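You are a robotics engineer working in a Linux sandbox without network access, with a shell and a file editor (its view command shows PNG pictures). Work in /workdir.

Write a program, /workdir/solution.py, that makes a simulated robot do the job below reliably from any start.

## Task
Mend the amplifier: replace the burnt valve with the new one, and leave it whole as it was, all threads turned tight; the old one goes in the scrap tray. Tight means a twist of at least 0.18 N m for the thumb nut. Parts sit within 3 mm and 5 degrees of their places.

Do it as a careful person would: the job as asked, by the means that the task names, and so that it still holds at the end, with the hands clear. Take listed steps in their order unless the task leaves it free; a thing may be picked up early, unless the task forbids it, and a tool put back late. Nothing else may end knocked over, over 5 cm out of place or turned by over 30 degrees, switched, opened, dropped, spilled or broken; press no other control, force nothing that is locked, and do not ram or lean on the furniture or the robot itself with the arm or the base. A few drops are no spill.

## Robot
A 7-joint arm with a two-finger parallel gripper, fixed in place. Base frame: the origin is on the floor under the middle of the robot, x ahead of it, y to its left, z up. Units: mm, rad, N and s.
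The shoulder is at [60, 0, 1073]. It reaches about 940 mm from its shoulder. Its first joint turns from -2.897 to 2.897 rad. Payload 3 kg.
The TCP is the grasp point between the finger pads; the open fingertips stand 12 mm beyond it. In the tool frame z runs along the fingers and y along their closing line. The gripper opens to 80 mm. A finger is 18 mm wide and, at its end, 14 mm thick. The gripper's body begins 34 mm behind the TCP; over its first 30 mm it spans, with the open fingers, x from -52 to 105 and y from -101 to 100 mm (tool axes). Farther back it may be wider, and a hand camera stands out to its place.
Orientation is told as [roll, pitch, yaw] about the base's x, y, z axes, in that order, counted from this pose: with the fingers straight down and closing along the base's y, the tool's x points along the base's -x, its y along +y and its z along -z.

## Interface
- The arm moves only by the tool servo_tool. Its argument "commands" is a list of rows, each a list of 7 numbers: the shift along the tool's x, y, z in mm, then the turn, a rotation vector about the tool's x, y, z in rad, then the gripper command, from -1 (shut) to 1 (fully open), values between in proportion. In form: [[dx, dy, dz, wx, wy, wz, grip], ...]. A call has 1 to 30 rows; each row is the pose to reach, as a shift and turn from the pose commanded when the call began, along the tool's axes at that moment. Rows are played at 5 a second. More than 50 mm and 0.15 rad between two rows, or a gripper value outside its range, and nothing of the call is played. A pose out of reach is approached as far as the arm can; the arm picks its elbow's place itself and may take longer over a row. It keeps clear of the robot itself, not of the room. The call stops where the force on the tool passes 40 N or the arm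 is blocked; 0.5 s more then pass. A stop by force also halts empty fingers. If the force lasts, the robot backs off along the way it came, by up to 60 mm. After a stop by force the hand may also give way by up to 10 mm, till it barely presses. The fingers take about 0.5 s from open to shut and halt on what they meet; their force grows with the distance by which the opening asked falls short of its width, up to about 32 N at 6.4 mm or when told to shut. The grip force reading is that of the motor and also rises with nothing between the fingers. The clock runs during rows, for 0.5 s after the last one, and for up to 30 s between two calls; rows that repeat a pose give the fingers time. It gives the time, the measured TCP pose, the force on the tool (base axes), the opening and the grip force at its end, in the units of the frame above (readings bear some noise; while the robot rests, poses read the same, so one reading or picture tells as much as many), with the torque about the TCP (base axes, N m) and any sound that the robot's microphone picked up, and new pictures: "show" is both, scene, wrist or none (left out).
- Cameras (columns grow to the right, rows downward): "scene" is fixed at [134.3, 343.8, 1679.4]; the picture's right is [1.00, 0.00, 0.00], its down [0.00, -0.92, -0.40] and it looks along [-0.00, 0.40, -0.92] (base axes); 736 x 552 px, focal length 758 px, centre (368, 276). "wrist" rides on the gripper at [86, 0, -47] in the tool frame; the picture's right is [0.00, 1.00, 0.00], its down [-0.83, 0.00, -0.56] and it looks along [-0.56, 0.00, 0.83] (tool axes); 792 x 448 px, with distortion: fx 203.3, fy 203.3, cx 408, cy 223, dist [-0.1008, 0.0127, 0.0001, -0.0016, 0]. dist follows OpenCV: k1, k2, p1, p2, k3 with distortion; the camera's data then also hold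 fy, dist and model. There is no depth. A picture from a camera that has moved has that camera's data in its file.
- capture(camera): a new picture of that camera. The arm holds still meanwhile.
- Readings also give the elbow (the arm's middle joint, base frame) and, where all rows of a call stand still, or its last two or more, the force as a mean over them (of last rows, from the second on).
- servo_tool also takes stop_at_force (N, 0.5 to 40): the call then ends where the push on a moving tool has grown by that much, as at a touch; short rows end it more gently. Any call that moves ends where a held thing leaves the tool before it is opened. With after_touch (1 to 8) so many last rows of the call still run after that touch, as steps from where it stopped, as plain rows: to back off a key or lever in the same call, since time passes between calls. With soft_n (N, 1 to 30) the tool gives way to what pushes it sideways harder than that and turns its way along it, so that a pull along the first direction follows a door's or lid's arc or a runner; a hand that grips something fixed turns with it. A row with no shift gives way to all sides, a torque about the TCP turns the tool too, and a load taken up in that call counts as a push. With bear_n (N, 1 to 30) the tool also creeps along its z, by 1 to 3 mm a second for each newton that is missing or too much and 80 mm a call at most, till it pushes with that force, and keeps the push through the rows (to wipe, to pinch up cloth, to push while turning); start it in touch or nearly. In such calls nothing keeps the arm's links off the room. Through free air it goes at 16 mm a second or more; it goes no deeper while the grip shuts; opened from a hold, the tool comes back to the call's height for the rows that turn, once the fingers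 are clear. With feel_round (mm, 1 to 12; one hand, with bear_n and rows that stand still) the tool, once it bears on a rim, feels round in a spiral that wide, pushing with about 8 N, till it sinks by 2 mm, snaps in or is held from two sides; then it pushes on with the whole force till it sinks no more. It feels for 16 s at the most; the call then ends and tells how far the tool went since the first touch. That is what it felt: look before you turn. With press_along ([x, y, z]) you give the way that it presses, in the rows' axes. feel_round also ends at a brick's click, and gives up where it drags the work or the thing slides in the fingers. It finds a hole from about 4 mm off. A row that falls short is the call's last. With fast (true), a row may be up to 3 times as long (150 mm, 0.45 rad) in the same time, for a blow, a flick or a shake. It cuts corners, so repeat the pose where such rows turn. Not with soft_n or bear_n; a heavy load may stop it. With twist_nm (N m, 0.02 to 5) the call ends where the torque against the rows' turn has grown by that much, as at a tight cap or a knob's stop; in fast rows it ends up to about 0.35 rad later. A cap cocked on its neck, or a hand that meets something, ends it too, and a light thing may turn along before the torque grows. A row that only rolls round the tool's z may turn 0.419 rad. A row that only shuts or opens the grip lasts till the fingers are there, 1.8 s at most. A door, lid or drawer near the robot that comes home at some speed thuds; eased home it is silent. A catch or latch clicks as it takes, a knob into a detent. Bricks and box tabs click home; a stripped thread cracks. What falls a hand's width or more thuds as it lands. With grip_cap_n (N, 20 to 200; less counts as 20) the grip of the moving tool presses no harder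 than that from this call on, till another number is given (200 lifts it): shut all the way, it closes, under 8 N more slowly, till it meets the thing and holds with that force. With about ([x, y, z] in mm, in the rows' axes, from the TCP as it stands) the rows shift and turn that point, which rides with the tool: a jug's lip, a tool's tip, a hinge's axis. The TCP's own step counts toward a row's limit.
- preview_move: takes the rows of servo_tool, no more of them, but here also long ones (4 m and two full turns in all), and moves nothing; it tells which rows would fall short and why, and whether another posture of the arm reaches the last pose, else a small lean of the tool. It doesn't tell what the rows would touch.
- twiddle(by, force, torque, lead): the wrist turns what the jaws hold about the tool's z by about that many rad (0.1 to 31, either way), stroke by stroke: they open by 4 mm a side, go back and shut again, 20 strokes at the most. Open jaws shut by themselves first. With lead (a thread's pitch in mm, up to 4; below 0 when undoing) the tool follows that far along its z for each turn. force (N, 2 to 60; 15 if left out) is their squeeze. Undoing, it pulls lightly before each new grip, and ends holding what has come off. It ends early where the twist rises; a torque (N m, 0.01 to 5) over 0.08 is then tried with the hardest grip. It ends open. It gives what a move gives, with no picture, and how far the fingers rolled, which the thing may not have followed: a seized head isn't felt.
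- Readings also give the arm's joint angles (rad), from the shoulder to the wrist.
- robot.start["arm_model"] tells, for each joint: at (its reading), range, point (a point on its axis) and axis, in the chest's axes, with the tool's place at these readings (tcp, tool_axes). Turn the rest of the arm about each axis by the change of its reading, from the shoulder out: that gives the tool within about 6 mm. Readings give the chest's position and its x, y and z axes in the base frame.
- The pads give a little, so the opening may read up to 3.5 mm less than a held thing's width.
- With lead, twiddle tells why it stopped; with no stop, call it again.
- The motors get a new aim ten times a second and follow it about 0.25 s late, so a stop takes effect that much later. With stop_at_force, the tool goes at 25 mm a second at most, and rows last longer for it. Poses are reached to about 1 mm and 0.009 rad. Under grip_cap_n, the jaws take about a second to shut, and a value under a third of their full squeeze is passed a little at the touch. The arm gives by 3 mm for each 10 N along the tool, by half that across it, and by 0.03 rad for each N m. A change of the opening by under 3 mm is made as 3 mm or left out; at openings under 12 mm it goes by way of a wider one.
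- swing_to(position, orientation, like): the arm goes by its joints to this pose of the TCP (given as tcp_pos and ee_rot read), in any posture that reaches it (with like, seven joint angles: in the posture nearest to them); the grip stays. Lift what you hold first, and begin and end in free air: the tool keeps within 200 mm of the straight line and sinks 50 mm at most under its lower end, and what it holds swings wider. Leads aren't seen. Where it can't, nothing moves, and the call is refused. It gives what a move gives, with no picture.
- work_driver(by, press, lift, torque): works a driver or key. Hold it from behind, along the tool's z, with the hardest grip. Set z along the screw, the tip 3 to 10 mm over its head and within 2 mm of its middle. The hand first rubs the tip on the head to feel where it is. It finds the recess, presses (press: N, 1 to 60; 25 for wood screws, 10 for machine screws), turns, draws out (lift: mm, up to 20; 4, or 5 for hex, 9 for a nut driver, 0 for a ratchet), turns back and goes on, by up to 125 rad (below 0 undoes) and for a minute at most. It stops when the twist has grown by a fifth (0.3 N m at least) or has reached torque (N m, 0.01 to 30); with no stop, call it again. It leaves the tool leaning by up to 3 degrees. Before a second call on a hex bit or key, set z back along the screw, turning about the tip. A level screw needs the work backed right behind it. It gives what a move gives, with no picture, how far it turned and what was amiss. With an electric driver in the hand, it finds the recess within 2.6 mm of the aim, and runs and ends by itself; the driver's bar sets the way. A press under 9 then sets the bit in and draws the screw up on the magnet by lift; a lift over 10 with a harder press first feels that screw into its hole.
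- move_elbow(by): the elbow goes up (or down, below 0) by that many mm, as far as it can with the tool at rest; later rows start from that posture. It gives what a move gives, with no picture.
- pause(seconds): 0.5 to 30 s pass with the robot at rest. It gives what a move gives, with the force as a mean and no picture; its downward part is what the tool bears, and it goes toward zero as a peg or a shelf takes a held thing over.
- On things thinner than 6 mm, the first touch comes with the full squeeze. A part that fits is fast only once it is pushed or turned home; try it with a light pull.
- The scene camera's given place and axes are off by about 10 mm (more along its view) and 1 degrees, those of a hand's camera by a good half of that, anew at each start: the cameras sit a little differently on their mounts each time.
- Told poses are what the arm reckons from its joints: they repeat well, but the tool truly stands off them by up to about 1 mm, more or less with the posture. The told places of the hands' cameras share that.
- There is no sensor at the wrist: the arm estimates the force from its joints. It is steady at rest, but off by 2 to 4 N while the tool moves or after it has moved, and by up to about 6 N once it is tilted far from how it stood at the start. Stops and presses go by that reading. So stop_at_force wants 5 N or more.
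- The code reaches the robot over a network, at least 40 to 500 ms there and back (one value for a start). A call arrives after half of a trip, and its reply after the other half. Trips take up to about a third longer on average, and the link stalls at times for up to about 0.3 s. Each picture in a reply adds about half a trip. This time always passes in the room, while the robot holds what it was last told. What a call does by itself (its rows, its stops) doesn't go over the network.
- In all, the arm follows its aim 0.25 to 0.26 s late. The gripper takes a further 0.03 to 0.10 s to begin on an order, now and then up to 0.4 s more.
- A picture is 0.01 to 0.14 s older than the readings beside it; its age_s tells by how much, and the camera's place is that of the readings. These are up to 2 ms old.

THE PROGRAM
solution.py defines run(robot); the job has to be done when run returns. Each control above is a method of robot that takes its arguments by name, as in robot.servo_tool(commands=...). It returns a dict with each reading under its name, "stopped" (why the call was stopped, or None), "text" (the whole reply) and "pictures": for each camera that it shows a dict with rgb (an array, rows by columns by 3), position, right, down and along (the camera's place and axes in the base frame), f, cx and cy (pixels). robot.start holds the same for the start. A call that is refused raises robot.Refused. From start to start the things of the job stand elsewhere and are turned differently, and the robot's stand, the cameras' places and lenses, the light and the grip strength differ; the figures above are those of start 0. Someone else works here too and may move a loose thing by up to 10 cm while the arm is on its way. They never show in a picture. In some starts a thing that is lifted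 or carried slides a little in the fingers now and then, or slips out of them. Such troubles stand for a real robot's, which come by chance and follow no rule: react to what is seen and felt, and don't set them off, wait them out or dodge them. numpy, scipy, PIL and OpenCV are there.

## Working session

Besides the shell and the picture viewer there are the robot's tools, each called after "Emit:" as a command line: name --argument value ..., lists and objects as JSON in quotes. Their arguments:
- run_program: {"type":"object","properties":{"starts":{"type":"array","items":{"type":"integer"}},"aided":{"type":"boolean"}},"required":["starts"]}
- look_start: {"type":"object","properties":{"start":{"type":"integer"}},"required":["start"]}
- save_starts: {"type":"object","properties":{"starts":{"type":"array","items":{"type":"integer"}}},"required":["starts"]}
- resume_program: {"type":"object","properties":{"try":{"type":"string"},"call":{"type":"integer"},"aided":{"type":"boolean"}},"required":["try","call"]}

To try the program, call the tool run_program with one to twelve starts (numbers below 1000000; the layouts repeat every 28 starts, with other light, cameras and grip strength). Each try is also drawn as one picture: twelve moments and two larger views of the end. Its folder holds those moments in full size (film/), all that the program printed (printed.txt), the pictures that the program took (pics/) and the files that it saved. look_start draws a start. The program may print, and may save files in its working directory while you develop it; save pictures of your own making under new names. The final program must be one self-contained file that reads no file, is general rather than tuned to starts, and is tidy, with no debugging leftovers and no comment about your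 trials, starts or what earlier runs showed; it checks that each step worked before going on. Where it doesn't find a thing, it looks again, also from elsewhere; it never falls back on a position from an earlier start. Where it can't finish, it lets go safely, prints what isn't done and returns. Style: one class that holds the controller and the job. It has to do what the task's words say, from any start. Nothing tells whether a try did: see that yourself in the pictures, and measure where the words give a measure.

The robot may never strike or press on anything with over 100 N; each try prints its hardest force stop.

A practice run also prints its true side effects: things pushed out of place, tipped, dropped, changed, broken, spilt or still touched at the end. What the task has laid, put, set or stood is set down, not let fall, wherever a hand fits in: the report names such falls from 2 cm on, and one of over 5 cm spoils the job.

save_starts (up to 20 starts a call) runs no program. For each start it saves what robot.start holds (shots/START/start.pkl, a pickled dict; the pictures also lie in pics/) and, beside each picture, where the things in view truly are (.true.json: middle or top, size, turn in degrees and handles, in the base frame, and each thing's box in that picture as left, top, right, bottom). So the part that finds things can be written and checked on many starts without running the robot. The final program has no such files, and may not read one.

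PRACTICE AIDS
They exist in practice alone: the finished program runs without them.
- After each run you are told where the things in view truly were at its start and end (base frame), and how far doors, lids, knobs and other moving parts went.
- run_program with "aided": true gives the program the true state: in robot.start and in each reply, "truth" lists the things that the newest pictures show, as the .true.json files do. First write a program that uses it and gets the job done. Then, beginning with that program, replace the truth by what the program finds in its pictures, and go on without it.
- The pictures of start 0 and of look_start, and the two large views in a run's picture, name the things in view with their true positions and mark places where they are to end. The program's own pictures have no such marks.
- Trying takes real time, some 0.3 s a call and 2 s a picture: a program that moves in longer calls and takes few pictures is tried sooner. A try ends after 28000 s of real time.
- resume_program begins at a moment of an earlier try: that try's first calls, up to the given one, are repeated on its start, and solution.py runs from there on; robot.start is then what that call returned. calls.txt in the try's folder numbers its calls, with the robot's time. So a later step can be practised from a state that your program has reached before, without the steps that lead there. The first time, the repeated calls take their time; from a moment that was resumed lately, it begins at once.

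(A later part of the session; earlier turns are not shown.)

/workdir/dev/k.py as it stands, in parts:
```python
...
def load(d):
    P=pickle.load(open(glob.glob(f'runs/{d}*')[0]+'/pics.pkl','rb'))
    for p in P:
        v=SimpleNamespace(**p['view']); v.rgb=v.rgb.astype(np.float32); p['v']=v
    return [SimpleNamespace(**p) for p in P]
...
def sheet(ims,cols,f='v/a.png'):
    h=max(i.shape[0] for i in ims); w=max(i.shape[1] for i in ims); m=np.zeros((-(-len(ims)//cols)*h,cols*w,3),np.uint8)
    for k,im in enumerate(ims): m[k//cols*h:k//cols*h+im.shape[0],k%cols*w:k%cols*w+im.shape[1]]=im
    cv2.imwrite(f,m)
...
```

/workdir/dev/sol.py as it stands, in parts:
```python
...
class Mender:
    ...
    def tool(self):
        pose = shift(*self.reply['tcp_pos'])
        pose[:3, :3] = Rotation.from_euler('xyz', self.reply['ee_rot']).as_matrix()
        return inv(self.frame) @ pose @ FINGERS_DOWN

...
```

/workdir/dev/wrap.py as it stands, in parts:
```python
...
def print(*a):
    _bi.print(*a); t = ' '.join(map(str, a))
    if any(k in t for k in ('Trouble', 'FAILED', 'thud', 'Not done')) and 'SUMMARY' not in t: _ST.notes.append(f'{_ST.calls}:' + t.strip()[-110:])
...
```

```bash
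cd /workdir && cat dev/p1.py; cat dev/k.py dev/snap.py dev/resume.py
```

```text
"""Replaces the amplifier's burnt valve.

Units are mm, rad and N. Poses are 4 x 4 matrices. Once the amplifier is found, all work is done in
its frame: the origin is on the bench under the stud, x to the right, y to the back and z up.
"""
import itertools
import math
from types import SimpleNamespace

import cv2
import numpy as np
from numpy.linalg import inv, norm
from scipy.ndimage import uniform_filter1d
from scipy.spatial.transform import Rotation

DARK, YELLOW, RED, WOOD, BEIGE = (-1 / 3, -1 / 3, -1 / 3), (.5, .5, -1), (1, -.5, -.5), (1, 0, -1), (.5, .5, -.7)


def shift(x=0., y=0., z=0.):
    pose = np.eye(4)
    pose[:3, 3] = x, y, z
    return pose


def turn(x=0., y=0., z=0.):
    pose = np.eye(4)
    pose[:3, :3] = cv2.Rodrigues(np.array([x, y, z], float))[0]
    return pose


def motion(six):
    return shift(*six[:3]) @ turn(*six[3:6])


def rotvec(pose):
    return Rotation.from_matrix(pose[:3, :3]).as_rotvec()


def carry(pose, points):
    return np.asarray(points, float) @ pose[:3, :3].T + pose[:3, 3]


def block(x, y, z, pose=np.eye(4)):
    """A box with the given extents along the axes of a pose."""
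    low, high = np.sort(np.array([x, y, z], float)).T
    return SimpleNamespace(pose=pose @ shift(*(low + high) / 2), half=(high - low) / 2)


def placed(pose, blocks):
    return [SimpleNamespace(pose=pose @ b.pose, half=b.half) for b in blocks]


def corners(box):
    return carry(box.pose, box.half * list(itertools.product((-1, 1), repeat=3)))


def lathe(*profile):
    """The vertices of a round solid, from (radius, height) pairs."""
    angle = np.linspace(0, 2 * math.pi, 48, endpoint=False)
    return np.vstack([np.c_[r * np.cos(angle), r * np.sin(angle), np.full(48, z)] for r, z in profile])


def hidden(points, blocks, margin):
    """Which points, given in a camera's frame, lie behind one of the boxes."""
    covered = np.zeros(len(points), bool)
    for box in blocks:
        back = inv(box.pose)
        eye = back[:3, 3]
        ray = carry(back, points) - eye + 1e-9
        near, far = (-box.half - margin - eye) / ray, (box.half + margin - eye) / ray
        enter, leave = np.minimum(near, far).max(1), np.maximum(near, far).min(1)
        covered |= (enter < leave) & (leave > 0) & (enter < 1 - 4 * (margin + 1) / norm(ray, axis=1))
    return covered


def project(view, points):
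    """The pixels of points given in the camera's frame."""
    k1, k2, p1, p2, k3 = view.dist
    x, y = (points[:, :2] / np.maximum(points[:, 2:], 1)).T
    r = x * x + y * y
    gain = 1 + r * (k1 + r * (k2 + r * k3))
    bent = np.c_[x * gain + 2 * p1 * x * y + p2 * (r + 2 * x * x), y * gain + p1 * (r + 2 * y * y) + 2 * p2 * x * y]
    return bent * view.focal + view.centre


def in_frame(view, pixels):
    return ((pixels > 2) & (pixels < np.array(view.rgb.shape[1::-1]) - 3)).all(-1)


def colours(view, pixels):
    """The colours at an array (rows, columns, 2) of pixel positions."""
    return cv2.remap(view.rgb, pixels.astype(np.float32), None, cv2.INTER_LINEAR, borderMode=cv2.BORDER_REPLICATE)


def outline(view, pose, solid, blockers):
    """Points along the silhouette of a convex solid, their pixels, outward normals and whether they are in sight."""
    seen = carry(pose, solid)
    flat = seen[:, :2] / np.maximum(seen[:, 2:], 1) * view.focal
    ring = cv2.convexHull(flat.astype(np.float32), returnPoints=False).ravel()
    ring = np.r_[ring, ring[0]]
    run = np.r_[0, np.cumsum(norm(np.diff(project(view, seen[ring]).clip(-500, 1500), axis=0), axis=1))]
    stations = np.linspace(0, run[-1], int(np.clip(run[-1] / 2, 12, 300)), endpoint=False)
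    points, ahead = (np.stack([np.interp(stations + step, run, axis) for axis in solid[ring].T], 1) for step in (0, .3))
    seen = carry(pose, points)
    pixels = project(view, seen)
    tangent = project(view, carry(pose, ahead)) - pixels
    free = in_frame(view, pixels) & (seen[:, 2] > 5) & ~hidden(seen, view.hand, 3)
    free &= ~hidden(seen, placed(pose, blockers), 1)
    return points, pixels, tangent[:, ::-1] * [1, -1] / (norm(tangent, axis=1, keepdims=True) + 1e-9), free


def find_edges(view, pixels, normals, tint, reach):
    """How far along each normal the nearest strong edge lies, and its contrast.

    The tint weighs red, green and blue so that the inside scores higher than the outside;
    without one, any change of colour counts.
    """
    steps = np.arange(-reach - 1.5, reach + 1.6, .5)
    profile = colours(view, pixels[:, None] + normals[:, None] * steps[:, None])
    profile = uniform_filter1d(profile, 3, axis=0, mode='wrap')
    drop = profile[:, :-4] + profile[:, 1:-3] - profile[:, 3:-1] - profile[:, 4:]
    response = norm(drop, axis=2) / 3.5 if tint is None else drop @ np.array(tint) / 2
    level = uniform_filter1d(profile.max(2), 5, axis=1)[:, 2:-2] + 20 if tint == DARK else 1
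    steps = steps[2:-2]
    peak = (response[:, 1:-1] >= response[:, :-2]) & (response[:, 1:-1] >= response[:, 2:])
    score = peak * np.sqrt((response / level)[:, 1:-1].clip(0)) * np.exp(-.5 * (steps[1:-1] / reach) ** 2)
    rows, best = np.arange(len(pixels)), score.argmax(1) + 1
    before, top, after = (response[rows, best + k] for k in (-1, 0, 1))
    offset = steps[best] + .25 * np.clip((after - before) / (2 * top - before - after + 1e-6), -1, 1)
    return offset, top * (score.max(1) > 0)


def fit_outlines(views, pose_in, faces, spread, reaches, blockers=()):
    """Adjusts parameters till a model's outlines lie on the edges in the views.

    pose_in(x, view) is the model's pose in the view's camera frame, faces are (solid, tint) pairs,
    spread is how far each parameter is expected from 0 and reaches are the search ranges in pixels.
    Returns the parameters and the share of the visible outline that lies on an edge.
    """
    spread = np.array(spread, float)
    x = np.zeros(len(spread))
    for reach in reaches:
        marks = []
        for view in views:
            pose = pose_in(x, view)
            for solid, tint in faces:
                points, pixels, normals, free = outline(view, pose, solid, blockers)
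                offset, contrast = find_edges(view, pixels, normals, tint, reach)
                goal = (pixels * normals).sum(1) + offset
                marks.append((view, points[free], normals[free], goal[free], ((contrast[free] - 3) / 12).clip(0, 1)))
        weight = np.concatenate([mark[4] for mark in marks])
        if weight.sum() < 8:
            return x, 0.

        def misses(trial):
            poses = {id(view): pose_in(trial, view) for view in views}
            return np.concatenate([(project(view, carry(poses[id(view)], points)) * normals).sum(1) - goal
                                   for view, points, normals, goal, _ in marks])

        for _ in range(4):
            miss = misses(x)
            slope = np.stack([(misses(x + step) - miss) * 100 for step in np.diag(spread) / 100], 1)
            trust = weight / (1 + (miss / (reach / 4)) ** 2)
            x = x - spread * np.linalg.solve((slope.T * trust) @ slope + np.eye(len(x)),
                                             slope.T @ (trust * miss) + x / spread)
    return x, float(np.mean((abs(miss) < 1) & (weight > .2)))


def search_outlines(views, pose, trials, faces, blockers=()):
    """Of many trial poses near a model's pose, the one whose outlines run best along edges in the views."""
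    support = np.zeros(len(trials))
    for view, (solid, tint) in itertools.product(views, faces):
        points, _, normals, free = outline(view, view.eye @ pose, solid, blockers)
        if free.sum() > 3:
            some = np.flatnonzero(free)[::math.ceil(free.sum() / 40)]
            seen = (view.eye @ trials @ np.c_[points[some], np.ones(len(some))].T)[:, :3].transpose(0, 2, 1)
            pixels = project(view, seen.reshape(-1, 3)).reshape(len(trials), -1, 2)
            across = normals[some] * max(1.3, 1.2 * view.focal[0] / norm(seen.mean((0, 1))))
            drop = np.log((colours(view, pixels - across) + 15) / (colours(view, pixels + across) + 15))
            support += np.tanh((norm(drop, axis=2) / 1.7 if tint is None else drop @ np.array(tint)) / .3).mean(1)
    return trials[support.argmax()]


def jiggles(pivot, step=2., turn_step=.05):
    """A grid of small motions in the x-y plane of a pose, turning about its origin."""
    shifts = np.array([shift(x * step, y * step) for x in range(-5, 6) for y in range(-5, 6)])
    turns = np.array([turn(z=k * turn_step) for k in range(-7, 8)])
    return pivot @ (shifts[:, None] @ turns).reshape(-1, 4, 4) @ inv(pivot)


def ground_plan(view, height, area, cell):
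    """The picture laid on a level plane, the plane's points, and which of them the camera sees."""
    x, y = np.meshgrid(np.arange(*area[0], cell), np.arange(*area[1], cell))
    points = np.stack([x, y, np.full(x.shape, height)], -1)
    seen = carry(view.eye, points.reshape(-1, 3))
    pixels = project(view, seen)
    valid = in_frame(view, pixels) & (seen[:, 2] > 5) & ~hidden(seen, view.hand, 3)
    return colours(view, pixels.reshape(*x.shape, 2)), points, valid.reshape(x.shape)


def shade(rgb, tint):
    """One value per pixel: the darkness, or how strongly the tint's colour shows."""
    if tint == DARK:
        return -np.log(2 * rgb.max(-1) - rgb.min(-1) + 20)
    if tint == RED:
        return (rgb[..., 0] - 1.9 * rgb[..., 1]).clip(0) / (rgb.max(-1) + 25)
    return (np.minimum(rgb[..., 0], 1.3 * rgb[..., 1]) - 1.15 * rgb[..., 2]).clip(0) / (rgb.max(-1) + 25)


def slopes(image):
    return np.nan_to_num(np.stack(np.gradient(image), -1))


def match_plan(image, valid, patches, yaws, cell, noise):
    """Scores a pattern of (x range, y range, value) patches at every cell of a plan, by its values and
    by the direction of its edges. Returns the best score and its yaw for each cell."""
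    def correlate(a, b):
        return cv2.filter2D(a.astype(np.float32), -1, b.astype(np.float32), borderType=cv2.BORDER_CONSTANT)

    size = int(max(math.hypot(max(map(abs, x)), max(map(abs, y))) for x, y, _ in patches) / cell) + 1
    grid = np.mgrid[-size:size + 1, -size:size + 1] * cell
    edges = slopes(np.where(valid, image, np.nan))
    edges /= norm(edges, axis=2, keepdims=True) + noise / 3
    image = (image - np.median(image[valid])).clip(-noise) * valid
    scores = []
    for yaw in yaws:
        u, v = grid[1] * math.cos(yaw) + grid[0] * math.sin(yaw), grid[0] * math.cos(yaw) - grid[1] * math.sin(yaw)
        pattern = np.full(u.shape, np.nan)
        for (x0, x1), (y0, y1), value in patches:
            pattern[(u >= x0) & (u <= x1) & (v >= y0) & (v <= y1)] = value
        share, rim = np.isfinite(pattern) / np.isfinite(pattern).sum(), slopes(pattern)
        rim /= norm(rim, axis=2, keepdims=True) + .05
        pattern = np.nan_to_num((pattern - np.nanmean(pattern)) / np.nanstd(pattern))
        variance = correlate(image ** 2, share) - correlate(image, share) ** 2
        values = correlate(image, share * pattern) / np.sqrt(variance.clip(0) + noise ** 2)
        directions = sum(correlate(edges[..., k], rim[..., k]) for k in (0, 1)) / norm(rim, axis=2).sum()
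        scores.append(np.sqrt(values.clip(0) * directions.clip(0)) * valid)
    return np.max(scores, 0), np.asarray(yaws)[np.argmax(scores, 0)]


def peaks(score, count, least):
    """The cells of the highest separate maxima."""
    rows, columns = np.nonzero((score >= cv2.dilate(score, np.ones((15, 15), np.uint8))) & (score > least))
    return [(rows[k], columns[k]) for k in np.argsort(-score[rows, columns])[:count]]


def likeness(view, pose, solids, tint):
    """How well a model, painted as (convex solid, value) pairs in their order, matches a tint round it in a view."""
    hulls = [cv2.convexHull(project(view, carry(view.eye @ pose, solid)).astype(np.float32)) for solid, _ in solids]
    corner = np.vstack(hulls).min(0)[0].round() - 6
    columns, rows = (np.vstack(hulls).max(0)[0] - corner + 6).astype(int).clip(max=200)
    painted = np.zeros((rows, columns), np.uint8)
    for hull, (_, value) in zip(hulls, solids):
        cv2.fillConvexPoly(painted, ((hull - corner) * 16).astype(np.int32), 255 * value, cv2.LINE_AA, 4)
    seen = shade(colours(view, np.stack(np.meshgrid(range(columns), range(rows)), -1) + corner), tint)
    seen = seen.clip(max=np.median(seen[painted > 200]) * .8)
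    return np.mean((seen - seen.mean()) * (painted - painted.mean())) / (seen.std() * painted.std() + 1e-6)
import sys,pickle,glob,time; sys.path.insert(0,'dev')
from sol import *
def load(d):
    P=pickle.load(open(glob.glob(f'runs/{d}*')[0]+'/pics.pkl','rb'))
    for p in P:
        v=SimpleNamespace(**p['view']); v.rgb=v.rgb.astype(np.float32); p['v']=v
    return [SimpleNamespace(**p) for p in P]
def recal(P):
    "re-express early views with the final calibration"
    M,A=P[-1].mount,P[-1].frame
    for p in P:
        if p.v.hand: p.v.eye=inv(p.v.told@M)@A
        p.tool=inv(A)@p.frame@p.tool
def draw(view,pose,faces,sc=3,blockers=(),pad=25,gam=.7,size=None):
    ps=[]
    for s,t in faces:
        P,px,n,f=outline(view,pose,s,blockers); ps.append(px[f])
    a=np.vstack(ps+[project(view,pose[None,:3,3]).clip(5,440)]); x0,y0=np.maximum(a.min(0)-pad,0).astype(int); x1,y1=(a.max(0)+pad).astype(int)
    im=(255*(view.rgb[y0:y1,x0:x1,::-1]/255)**gam).astype(np.uint8)
    if size: sc=size/max(im.shape[:2])
    im=cv2.resize(im,None,fx=sc,fy=sc,interpolation=cv2.INTER_CUBIC)
    for p in a: cv2.circle(im,tuple(np.round((p-[x0,y0]+.5)*sc-.5).astype(int).tolist()),1,(0,255,0),-1)
    return im
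def sheet(ims,cols,f='v/a.png'):
    h=max(i.shape[0] for i in ims); w=max(i.shape[1] for i in ims); m=np.zeros((-(-len(ims)//cols)*h,cols*w,3),np.uint8)
    for k,im in enumerate(ims): m[k//cols*h:k//cols*h+im.shape[0],k%cols*w:k%cols*w+im.shape[1]]=im
    cv2.imwrite(f,m)
np.set_printoptions(precision=2,suppress=True,linewidth=160)
from k import *
def snap(run,call):
    S=pickle.load(open(glob.glob(f'runs/{run}*')[0]+'/snaps.pkl','rb')); st=pickle.loads(S[max(c for c in S if c<=call)])
    m=Mender.__new__(Mender); vars(m).update(st); return m
"usage: resume.py RUN SNAPCALL file  -> solution.py that restores the snapshot and runs go(m) from file"
import sys,pickle,glob,base64,subprocess
d=glob.glob(f'runs/{sys.argv[1]}*')[0]; S=pickle.load(open(d+'/snaps.pkl','rb')); n=int(sys.argv[2])
print(sorted(S)); k=max(c for c in S if c<=n)
extra=f'''
import base64 as _b
_SNAP={base64.b64encode(S[k])!r}
{open(sys.argv[3]).read()}
def run(robot):
    st=_pk.loads(_b.b64decode(_SNAP)); t0=_time.process_time()
    class R:
        start=dict(robot.start,arm_model=st['arm'],**{{'chest position':st['chest'][:3,3],'chest axes':st['chest'][:3,:3].T}}); Refused=robot.Refused
        def __getattr__(s,n): return getattr(robot,n)
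    m=Mender(R()); vars(m).update(st); _ST.calls={n}
    try: go(m)
    except Exception: print('FAILED', _tb.format_exc())
    print('END calls', _ST.calls, 'time', m.reply['time']); m.finish()
'''
open('/tmp/extra.py','w').write(extra); subprocess.run(['dev/build.sh','/tmp/extra.py'])
```

```bash
cd /workdir && sed -i "s/print('\\\\n' \* 1500 + '\\\\nSUMMARY'/print('\\\\nSUMMARY'/" dev/wrap.py && tail -3 dev/wrap.py; grep -v '^$' runs/065_start87/printed.txt | cut -c1-220 | head -90
```

```text
    except Exception: print('FAILED', _tb.format_exc())
    print('END calls', _ST.calls, 'time', m.reply['time'], 'cpu', round(_time.process_time() - t0), 'side', m.side and round(math.degrees(rotvec(m.side.seat)[2]) - 180), m.side and _f(m.side.joints, 2))
    m.finish(); print('\nSUMMARY', _ST.notes, 'fitted', sorted(m.fitted), m.scrapped)
0 t0 > find_amplifier []
   22 spot tray [255.4,46.8,0.3] err [1.3,-1.8,-2.2] tilt None vs 0.0
   22 spot holder [219.9,-97.9,0.0] err [-0.1,-1.4,-2.5] tilt 0 vs 0.0
   22 spot new valve [314.7,-186.9,16.8] err [-0.3,-2.2,-2.2] tilt 92 vs 92.0
   22 calibrate True share 0.34 err [0.2,-1.1,-2.5] tilt 0 vs 0.0 mount [3.4,-4.6,-10.2]
22 t42 > plan_side []
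22 t42 > unscrew_nut []
   25 confirm nut share 1.00 err [0.4,-1.1,-2.3] tilt 0 vs 0.0
   28 feel False at [0.6,-0.7,167.4] goal [0.2,0.0,167.2] F [0.1, -0.6, -1.6]
   31 feel True at [0.6,0.3,164.4] goal [0.6,0.3,155.5] F [-0.5, -0.2, -0.4]
   31 correct bias [-0.0,-0.0,2.4]
   33 twiddle [0.7,1.3,168.1] ('', 10.507) w 39.4
   33 correct bias [0.7,1.3,2.4]
   37 twiddle [-0.1,0.1,168.7] ('', 10.507) w 39.4
   37 correct bias [0.6,1.4,2.4]
   40 twiddle [0.0,0.0,170.5] ('', 10.507) w 39.4
   40 correct bias [0.6,1.4,2.4]
   ! 43 twiddle it has come off its thread and is still held [] [244.9, 611.3, 916.3] 25.3
   43 twiddle [-0.4,-0.8,176.4] ('it has come off its thread and is still held', 6.632) w 25.3
44 t247 > park []
   49 feel False at [95.0,-134.2,29.5] goal [95.0,-135.0,29.0] F [0.3, 0.3, -1.9]
   51 feel True at [94.8,-135.1,16.9] goal [95.0,-135.0,5.0] F [0.6, -0.7, -1.2]
   52 let_go tool [94.8,-135.0,17.0]
53 t268 > take_cage []
   58 confirm cage share 0.99 err [0.5,-0.2,-0.1] tilt 0 vs 0.0
   63 feel False at [-0.4,-1.0,134.3] goal [-0.3,-0.5,135.0] F [-1.0, -0.8, -1.8]
   69 measure_load cage share 0.91 moved [0.2,0.0,0.4] [0.0,-0.0,0.0] w 53.9 err [1.4,0.6,-0.6] tilt 0 vs 0.0
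71 t290 > park []
   77 feel True at [-85.4,-134.6,98.9] goal [-85.4,-135.0,90.2] F [-0.3, -0.1, 0.4]
Trouble: something is in the way of the cage.
77 t299 > recover []
78 t302 > survey []
   86 spot tray [256.4,48.3,-0.1] err [2.9,1.1,-0.2] tilt None vs 0.0
   86 spot holder [220.1,-97.6,0.1] err [0.7,0.3,-0.0] tilt 0 vs 0.0
   86 spot new valve [314.8,-186.6,17.0] err [0.4,-0.5,0.3] tilt 92 vs 92.0
   86 spot nut [89.0,-135.6,3.6] err [-0.5,0.5,1.9] tilt 0 vs 37.2
86 t311 > park []
   ! 89 servo_tool stopped in row 5: the held thing left the tool; the commanded pose is now the measured one ['heard: thud'] [90.7, 576.6, 886.0] 50.6
Trouble: the cage slipped out of the fingers.
89 t331 > search []
89 t331 > locate ['cage']
   ! 90 swing_to None ['heard: thud'] [115.6, 608.7, 983.0] 50.6
   93 spot cage None
   99 spot cage None
   101 spot cage None
   103 spot cage None
   106 spot cage None
   109 spot cage None
   111 spot cage None
Trouble: the cage was not found.
111 t376 > recover []
113 t380 > survey []
   118 spot cage None
   118 spot tray [256.0,48.0,0.2] err [2.5,0.8,0.1] tilt None vs 0.0
   118 spot holder [220.5,-97.3,0.1] err [1.1,0.5,-0.0] tilt 0 vs 0.0
   118 spot new valve [315.4,-186.3,17.0] err [0.9,-0.2,0.3] tilt 92 vs 92.0
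   118 spot nut [89.5,-135.6,3.6] err [-0.0,0.5,1.8] tilt 0 vs 37.2
118 t390 > search []
118 t390 > locate ['cage']
   122 spot cage None
   126 spot cage None
   128 spot cage None
   130 spot cage None
   133 spot cage None
   136 spot cage None
   138 spot cage None
Trouble: the cage was not found.
138 t453 > recover []
140 t457 > survey []
   145 spot cage None
   145 spot tray [255.6,47.3,0.2] err [2.0,0.1,0.1] tilt None vs 0.0
   145 spot holder [220.1,-97.7,0.0] err [0.7,0.1,-0.1] tilt 0 vs 0.0
   145 spot new valve [315.0,-186.6,17.0] err [0.5,-0.5,0.3] tilt 92 vs 92.0
   145 spot nut [88.9,-135.6,3.6] err [-0.6,0.4,1.9] tilt 0 vs 37.2
145 t467 > search []
145 t467 > locate ['cage']
   151 spot cage None
   155 spot cage None
   157 spot cage None
   159 spot cage None
   162 spot cage None
   165 spot cage None
   167 spot cage None
Trouble: the cage was not found.
167 t531 > recover []
169 t535 > survey []
   174 spot cage None
   174 spot tray [255.6,47.5,0.1] err [2.0,0.3,0.0] tilt None vs 0.0
   174 spot holder [220.0,-97.8,0.1] err [0.6,0.0,-0.0] tilt 0 vs 0.0
   174 spot new valve [314.8,-186.9,17.0] err [0.4,-0.7,0.3] tilt 92 vs 92.0
```

```bash
cd /workdir && grep -v '^$' runs/065_start82/printed.txt | cut -c1-220 | sed -n 1,170p
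```

```text
0 t0 > find_amplifier []
   22 spot tray [255.4,46.9,0.3] err [-0.9,-0.1,-0.5] tilt None vs 0.0
   22 spot holder [219.8,-98.1,0.3] err [-1.6,-0.2,-0.5] tilt 0 vs 0.0
   22 spot new valve [338.3,-137.7,17.0] err [-2.2,0.4,-0.4] tilt 92 vs 92.0
   22 calibrate True share 0.30 err [-0.9,-0.2,-0.8] tilt 0 vs 0.0 mount [1.9,-2.3,-9.9]
22 t42 > plan_side []
22 t42 > unscrew_nut []
   25 confirm nut share 0.97 err [-1.0,-0.5,-0.6] tilt 0 vs 0.0
   30 feel False at [-0.3,-0.1,166.9] goal [-0.0,-0.3,167.2] F [1.3, -2.1, 0.7]
   32 feel True at [0.0,-0.1,163.2] goal [-0.3,-0.1,154.9] F [-0.1, -2.3, 1.2]
   32 correct bias [0.0,0.0,1.2]
   36 twiddle [0.9,0.2,167.5] ('', 10.507) w 39.5
   36 correct bias [0.9,0.2,1.2]
   42 twiddle [-0.1,-0.3,171.2] ('', 10.507) w 39.3
   42 correct bias [0.9,0.0,1.2]
   48 twiddle [0.1,-0.2,170.7] ('', 10.507) w 39.3
   48 correct bias [0.9,-0.1,1.2]
   51 twiddle [-0.4,0.8,173.8] ('', 10.507) w 39.5
   51 correct bias [0.8,0.1,1.2]
   54 twiddle [1.0,-0.1,174.5] ('', 10.507) w 40.3
   54 correct bias [1.0,0.1,1.2]
   MOVED thumb nut 60 [ 647. -209.  903.] -> 61 [ 648. -209.  911.] -106.0 0
   61 feel False at [-0.9,-0.1,180.6] goal [-0.2,-0.2,180.7] F [0.7, -2.1, -1.6]
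   61 nut_lifts True [0.7, -2.1, -1.6]
62 t353 > park []
   ! 66 servo_tool stopped in row 9: the held thing left the tool; the commanded pose is now the measured one [] [485.6, -181.6, 769.4] 20.4
Trouble: the nut slipped out of the fingers.
66 t363 > recover []
68 t367 > survey []
   72 spot tray [256.0,47.4,0.1] err [0.7,0.5,0.5] tilt None vs 0.0
   72 spot holder [220.1,-98.1,0.1] err [-0.2,-0.1,0.5] tilt 0 vs 0.0
   72 spot new valve [338.3,-138.6,17.0] err [-0.5,0.1,0.8] tilt 92 vs 92.0
   72 spot nut [95.7,-141.2,3.5] err [0.6,-1.2,2.3] tilt 0 vs 37.2
72 t372 > take_cage []
   76 confirm cage share 0.99 err [-0.2,-1.0,0.3] tilt 0 vs 0.0
   81 feel False at [0.1,-0.1,134.8] goal [0.4,-0.3,134.9] F [2.2, -2.1, -0.8]
   83 measure_load cage share 0.83 moved [0.2,0.0,-0.0] [0.0,-0.1,0.0] w 54.0 err [-0.0,-0.9,0.4] tilt 0 vs 0.2
85 t403 > park []
   89 feel False at [-85.3,-135.1,89.1] goal [-85.6,-135.0,88.8] F [0.7, -2.0, -1.1]
   91 feel True at [-85.7,-134.8,77.1] goal [-85.6,-135.0,64.8] F [2.1, -3.2, 0.7]
   92 let_go tool [-85.7,-134.8,77.1]
93 t418 > pull_valve []
93 t418 > survey []
   98 spot cage [-85.4,-135.0,-0.2] err [-0.2,-0.8,0.2] tilt 0 vs 0.0
   98 spot tray [255.7,47.2,0.2] err [0.4,0.3,0.6] tilt None vs 0.0
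   98 spot holder [220.0,-98.0,0.2] err [-0.3,-0.0,0.6] tilt 0 vs 0.0
   98 spot new valve [338.5,-137.9,17.0] err [-0.7,0.5,0.8] tilt 92 vs 92.0
   98 spot nut [96.8,-141.2,3.6] err [0.8,-1.3,2.4] tilt 0 vs 37.2
   107 feel False at [37.2,-0.7,111.9] goal [36.6,0.3,112.2] F [0.2, 0.9, 0.1]
   113 measure_load burnt valve share 1.00 moved [-0.1,0.0,-0.5] [0.0,-0.2,0.0] w 26.9 err [0.2,-0.2,0.0] tilt 1 vs 0.5
   ! 114 servo_tool None ['heard: pop'] [622.5, -235.9, 877.4] 26.9
115 t465 > scrap_valve []
   116 measure_load burnt valve share 0.93 moved [0.5,0.0,0.5] [0.0,0.0,0.0] w 26.9 err [0.3,-0.4,0.5] tilt 1 vs 0.4
   123 confirm tray share 0.78 err [0.2,-0.6,1.3] tilt None vs 0.0
   124 feel False at [265.4,34.8,34.1] goal [265.5,35.2,34.1] F [2.3, -2.3, -1.2]
   127 feel True at [266.3,35.4,18.3] goal [265.5,35.2,10.1] F [2.2, -0.7, 0.0]
   128 let_go tool [265.7,34.7,18.4]
   MOVED burnt valve 128 [ 504. -413.  759.] -> 129 [ 510. -420.  759.] -53.0 92
   130 confirm tray share 0.74 err [0.0,-0.5,1.4] tilt None vs 0.0
130 t489 > take_valve []
130 t489 > locate ['new valve']
   135 spot new valve [338.6,-138.6,16.7] err [-0.6,-0.2,0.5] tilt 92 vs 92.0
   135 spot cage [-88.1,-134.9,-0.3] err [-2.9,-0.8,0.1] tilt 0 vs 0.0
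   135 spot tray [255.1,46.9,0.3] err [-0.1,0.0,0.7] tilt None vs 0.0
   135 spot holder [219.6,-98.2,-0.5] err [-0.8,-0.2,-0.1] tilt 0 vs 0.0
   135 spot new valve [338.7,-138.5,16.6] err [-0.6,-0.2,0.5] tilt 92 vs 92.0
   135 spot nut [88.6,-134.7,16.0] err [-6.5,0.5,0.4] tilt 0 vs 180.0
   138 confirm new valve share 0.68 err [-0.8,-0.3,0.1] tilt 92 vs 92.0
   140 feel False at [312.3,-100.2,17.6] goal [312.7,-99.3,17.7] F [1.6, -1.4, -0.5]
145 t531 > lay_valve []
   149 feel False at [323.5,-120.1,30.8] goal [323.2,-120.0,31.0] F [1.5, -1.7, -0.7]
   151 feel True at [323.5,-119.6,18.3] goal [323.2,-120.0,7.0] F [0.9, -1.6, -0.9]
   152 let_go tool [323.5,-119.6,18.2]
153 t548 > take_valve []
153 t548 > locate ['new valve']
   157 spot new valve [371.0,-119.4,16.7] err [-0.2,0.5,0.5] tilt 92 vs 92.0
   157 spot cage [-88.3,-135.1,-0.3] err [-3.1,-1.0,0.1] tilt 0 vs 0.0
   157 spot tray [254.8,46.7,0.2] err [-0.5,-0.2,0.6] tilt None vs 0.0
   157 spot holder [219.3,-97.8,-0.6] err [-1.1,0.2,-0.2] tilt 0 vs 0.0
   157 spot new valve [371.1,-119.3,16.7] err [-0.0,0.6,0.6] tilt 92 vs 92.0
   157 spot nut [88.1,-134.3,16.0] err [-7.0,0.9,0.4] tilt 0 vs 180.0
   161 confirm new valve share 0.74 err [-0.2,0.8,0.3] tilt 92 vs 92.0
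   166 feel False at [307.8,-119.3,15.9] goal [307.9,-119.5,15.8] F [1.2, -2.8, -0.8]
   169 measure_load new valve share 0.85 moved [-0.2,0.0,-1.7] [0.0,-0.1,0.0] w 26.9 err [-0.2,0.3,1.1] tilt 92 vs 92.1
169 t590 > fit_valve []
   175 measure_load new valve share 0.54 moved [-7.7,0.0,5.9] [0.0,-1.0,0.0] w 26.9 err [23.3,-22.9,-22.4] tilt 72 vs 1.0
   180 feel False at [40.2,-3.7,118.9] goal [40.4,-3.8,118.6] F [-0.4, 1.3, -0.8]
   191 push_valve False [39.4,-3.6,105.8] F [0.2, 1.4, 0.0]
   192 let_go tool [39.4,-3.5,105.9]
   203 feel False at [37.1,-0.7,150.6] goal [36.8,-0.6,150.1] F [1.3, -1.5, -1.4]
   214 push_valve False [36.9,-0.7,137.4] F [1.4, -3.1, -1.5]
Trouble: the valve does not snap home.
215 t648 > recover []
216 t650 > survey []
   220 spot cage [-85.5,-135.0,-0.3] err [-0.3,-0.8,0.1] tilt 0 vs 0.0
   220 spot tray [255.9,47.4,0.1] err [0.6,0.5,0.5] tilt None vs 0.0
   220 spot holder [220.2,-98.2,0.1] err [-0.1,-0.2,0.5] tilt 0 vs 0.0
   220 spot nut [95.0,-128.6,3.6] err [0.6,1.8,2.4] tilt 0 vs 37.2
220 t655 > pull_valve []
220 t655 > survey []
   225 spot cage [-85.3,-135.1,-0.3] err [-0.1,-1.0,0.1] tilt 0 vs 0.0
   225 spot tray [256.2,47.1,0.1] err [0.9,0.2,0.5] tilt None vs 0.0
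   225 spot holder [220.4,-98.4,0.1] err [0.1,-0.4,0.5] tilt 0 vs 0.0
   225 spot nut [95.9,-128.6,3.6] err [0.8,1.8,2.4] tilt 0 vs 37.2
   233 feel False at [36.6,-3.2,111.5] goal [36.8,-2.4,111.9] F [-0.6, -0.1, 1.2]
Trouble: the fingers missed the new valve.
238 t702 > recover []
240 t706 > survey []
   246 spot cage [-85.6,-134.9,-0.2] err [-0.4,-0.7,0.2] tilt 0 vs 0.0
   246 spot tray [255.9,47.2,0.1] err [0.6,0.3,0.5] tilt None vs 0.0
   246 spot holder [220.0,-98.2,0.1] err [-0.3,-0.2,0.5] tilt 0 vs 0.0
   246 spot nut [96.1,-141.4,3.6] err [0.6,-1.4,2.4] tilt 0 vs 37.2
246 t715 > pull_valve []
246 t715 > survey []
   252 spot cage [-85.2,-134.9,-0.2] err [0.0,-0.8,0.2] tilt 0 vs 0.0
   252 spot tray [256.2,47.0,0.1] err [0.9,0.1,0.5] tilt None vs 0.0
   252 spot holder [220.3,-98.4,0.1] err [-0.0,-0.4,0.5] tilt 0 vs 0.0
   252 spot nut [95.2,-128.6,3.5] err [0.6,1.8,2.3] tilt 0 vs 37.2
Trouble: the new valve does not show in its socket.
258 t754 > recover []
260 t758 > survey []
   266 spot cage [-85.7,-135.2,-0.4] err [-0.5,-1.0,0.0] tilt 0 vs 0.0
   266 spot tray [255.9,46.4,0.1] err [0.6,-0.5,0.5] tilt None vs 0.0
   266 spot holder [220.2,-98.7,-0.1] err [-0.1,-0.7,0.3] tilt 0 vs 0.0
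   266 spot nut [89.3,-134.9,3.5] err [-1.0,-0.1,2.3] tilt 0 vs 37.2
266 t766 > pull_valve []
266 t766 > survey []
   273 spot cage [-85.0,-134.9,-0.0] err [0.2,-0.8,0.4] tilt 0 vs 0.0
   273 spot tray [256.2,47.0,0.3] err [0.9,0.1,0.7] tilt None vs 0.0
   273 spot holder [220.3,-98.4,0.3] err [-0.0,-0.4,0.7] tilt 0 vs 0.0
   273 spot nut [96.0,-141.4,3.6] err [0.9,-1.4,2.4] tilt 0 vs 37.2
Trouble: the new valve does not show in its socket.
279 t804 > recover []
281 t809 > survey []
   289 spot cage [-85.2,-135.0,-0.3] err [0.0,-0.9,0.1] tilt 0 vs 0.0
   289 spot tray [256.1,47.3,0.3] err [0.8,0.4,0.7] tilt None vs 0.0
   289 spot holder [220.3,-98.1,0.2] err [-0.0,-0.1,0.6] tilt 0 vs 0.0
   289 spot nut [97.7,-128.6,3.6] err [1.4,1.9,2.4] tilt 0 vs 37.2
289 t820 > pull_valve []
289 t820 > survey []
   293 spot cage [-85.0,-135.1,-0.4] err [0.2,-1.0,0.0] tilt 0 vs 0.0
   293 spot tray [256.1,46.9,0.2] err [0.9,-0.0,0.6] tilt None vs 0.0
   293 spot holder [220.5,-98.7,0.0] err [0.1,-0.7,0.4] tilt 0 vs 0.0
   293 spot nut [89.7,-134.6,3.6] err [-0.6,0.1,2.3] tilt 0 vs 37.2
   304 feel False at [37.3,-2.0,112.6] goal [37.1,-2.6,111.9] F [-0.7, 0.5, -0.1]
Trouble: the fingers missed the new valve.
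309 t868 > recover []
311 t872 > survey []
   319 spot cage [-85.4,-135.0,-0.3] err [-0.2,-0.9,0.1] tilt 0 vs 0.0
   319 spot tray [255.8,46.9,0.2] err [0.5,0.0,0.6] tilt None vs 0.0
   319 spot holder [220.1,-98.3,0.1] err [-0.3,-0.3,0.5] tilt 0 vs 0.0
   319 spot nut [95.0,-128.7,3.6] err [0.4,1.7,2.4] tilt 0 vs 37.2
319 t884 > pull_valve []
319 t884 > survey []
   323 spot cage [-86.2,-134.9,-0.2] err [-1.0,-0.7,0.2] tilt 0 vs 0.0
   323 spot tray [255.2,47.1,0.1] err [-0.1,0.2,0.5] tilt None vs 0.0
   323 spot holder [219.7,-98.1,-0.0] err [-0.7,-0.1,0.4] tilt 0 vs 0.0
   323 spot nut [94.3,-128.5,3.6] err [-0.1,1.9,2.3] tilt 0 vs 37.2
Trouble: the new valve does not show in its socket.
329 t924 > recover []
331 t928 > survey []
   337 spot cage [-85.5,-135.0,-0.2] err [-0.3,-0.9,0.2] tilt 0 vs 0.0
   337 spot tray [255.7,46.7,0.1] err [0.4,-0.2,0.5] tilt None vs 0.0
   337 spot holder [219.9,-98.5,0.1] err [-0.5,-0.5,0.5] tilt 0 vs 0.0
   337 spot nut [94.6,-128.8,3.6] err [0.2,1.7,2.4] tilt 0 vs 37.2
337 t937 > pull_valve []
337 t937 > survey []
   341 spot cage [-85.2,-135.1,-0.4] err [0.0,-0.9,-0.0] tilt 0 vs 0.0
   341 spot tray [256.0,46.7,0.2] err [0.8,-0.2,0.6] tilt None vs 0.0
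   341 spot holder [220.3,-98.5,0.2] err [-0.0,-0.5,0.6] tilt 0 vs 0.0
```

```bash
cd /workdir && sed -n 68,92p runs/065_start87/calls.txt | cut -c1-260; sed -n 165,182p runs/065_start82/calls.txt | cut -c1-260; cat > /tmp/a.py <<'E'
import sys; sys.path.insert(0,'dev')
from k import *
P=load('065_start82'); Q=load('065_start87')
for p in P:
    if p.held: print(p.call,p.held,p.stack[-2:],p.truth.get(p.held))
for p in Q:
    if p.held: print(p.call,p.held,p.stack[-2:],p.truth.get('valve cage'), p.tool[:3,3])
ims=[p.v.rgb[...,::-1].astype(np.uint8) for p in P if p.held=='new valve']+[p.v.rgb[...,::-1].astype(np.uint8) for p in Q if p.held=='cage']
sheet([(255*(i/255)**.7).astype(np.uint8) for i in ims],2)
E
python /tmp/a.py
```

```text
68 286.3 s servo_tool
69 286.3 s capture
70 288.3 s servo_tool
71 289.7 s servo_tool
72 292.7 s swing_to
73 294.3 s servo_tool
74 295.1 s servo_tool
75 295.8 s servo_tool
76 298.2 s servo_tool
77 299.4 s servo_tool
78 302.4 s servo_tool
79 304.2 s servo_tool
80 306.8 s swing_to
81 307.7 s servo_tool
82 307.8 s capture
83 309.0 s servo_tool
84 310.7 s swing_to
85 311.4 s servo_tool
86 311.5 s capture
87 327.9 s servo_tool
88 329.9 s swing_to
89 331.4 s servo_tool
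90 334.3 s swing_to
91 334.4 s capture
92 337.0 s swing_to
165 584.5 s servo_tool
166 587.4 s servo_tool
167 589.1 s servo_tool
168 589.9 s servo_tool
169 590.1 s capture
170 593.4 s servo_tool
171 595.5 s swing_to
172 597.5 s swing_to
173 599.6 s swing_to
174 600.6 s servo_tool
175 600.8 s capture
176 602.0 s servo_tool
177 602.8 s servo_tool
178 603.6 s servo_tool
179 604.5 s servo_tool
180 607.3 s servo_tool
181 608.1 s servo_tool
182 609.0 s servo_tool
83 cage ['take_cage', 'measure_load'] None
113 burnt valve ['pull_valve', 'measure_load'] {'name': 'burnt valve', 'centre': [622.0, -235.0, 833.0], 'size': [32.0, 32.0, 91.0], 'yaw': -135.0, 'tilt': 1, 'foot_top_z': [787.0, 878.0], 'call': 113}
116 burnt valve ['scrap_valve', 'measure_load'] {'name': 'burnt valve', 'centre': [622.0, -235.0, 937.0], 'size': [32.0, 32.0, 91.0], 'yaw': -135.0, 'tilt': 1, 'foot_top_z': [891.0, 983.0], 'call': 116}
123 burnt valve ['lay_down', 'confirm'] {'name': 'burnt valve', 'centre': [500.0, -408.0, 807.0], 'size': [32.0, 32.0, 91.0], 'yaw': 132.0, 'tilt': 88, 'foot_top_z': [782.0, 831.0], 'call': 123}
169 new valve ['lift_valve', 'measure_load'] {'name': 'new valve', 'centre': [333.0, -355.0, 785.0], 'size': [32.0, 32.0, 91.0], 'yaw': 125.0, 'tilt': 92, 'foot_top_z': [765.0, 806.0], 'call': 169}
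175 new valve ['fit_valve', 'measure_load'] {'name': 'new valve', 'centre': [659.0, -234.0, 923.0], 'size': [32.0, 32.0, 91.0], 'yaw': 143.0, 'tilt': 72, 'foot_top_z': [890.0, 956.0], 'call': 175}
69 cage ['take_cage', 'measure_load'] {'name': 'valve cage', 'centre': [244.0, 612.0, 844.0], 'size': [120.0, 54.0, 92.0], 'yaw': -45.0, 'tilt': 0, 'foot_top_z': [798.0, 890.0], 'call': 69} [ -0.49  -0.36 135.7 ]
82 cage ['<genexpr>', 'look_from'] {'name': 'valve cage', 'centre': [229.0, 567.0, 940.0], 'size': [120.0, 54.0, 92.0], 'yaw': -136.0, 'tilt': 0, 'foot_top_z': [894.0, 987.0], 'call': 82} [ 20.29 -43.7  253.  ]
86 cage ['<genexpr>', 'look_from'] {'name': 'valve cage', 'centre': [418.0, 376.0, 941.0], 'size': [120.0, 54.0, 92.0], 'yaw': -135.0, 'tilt': 0, 'foot_top_z': [895.0, 987.0], 'call': 86} [289.21 -44.18 253.7 ]
```

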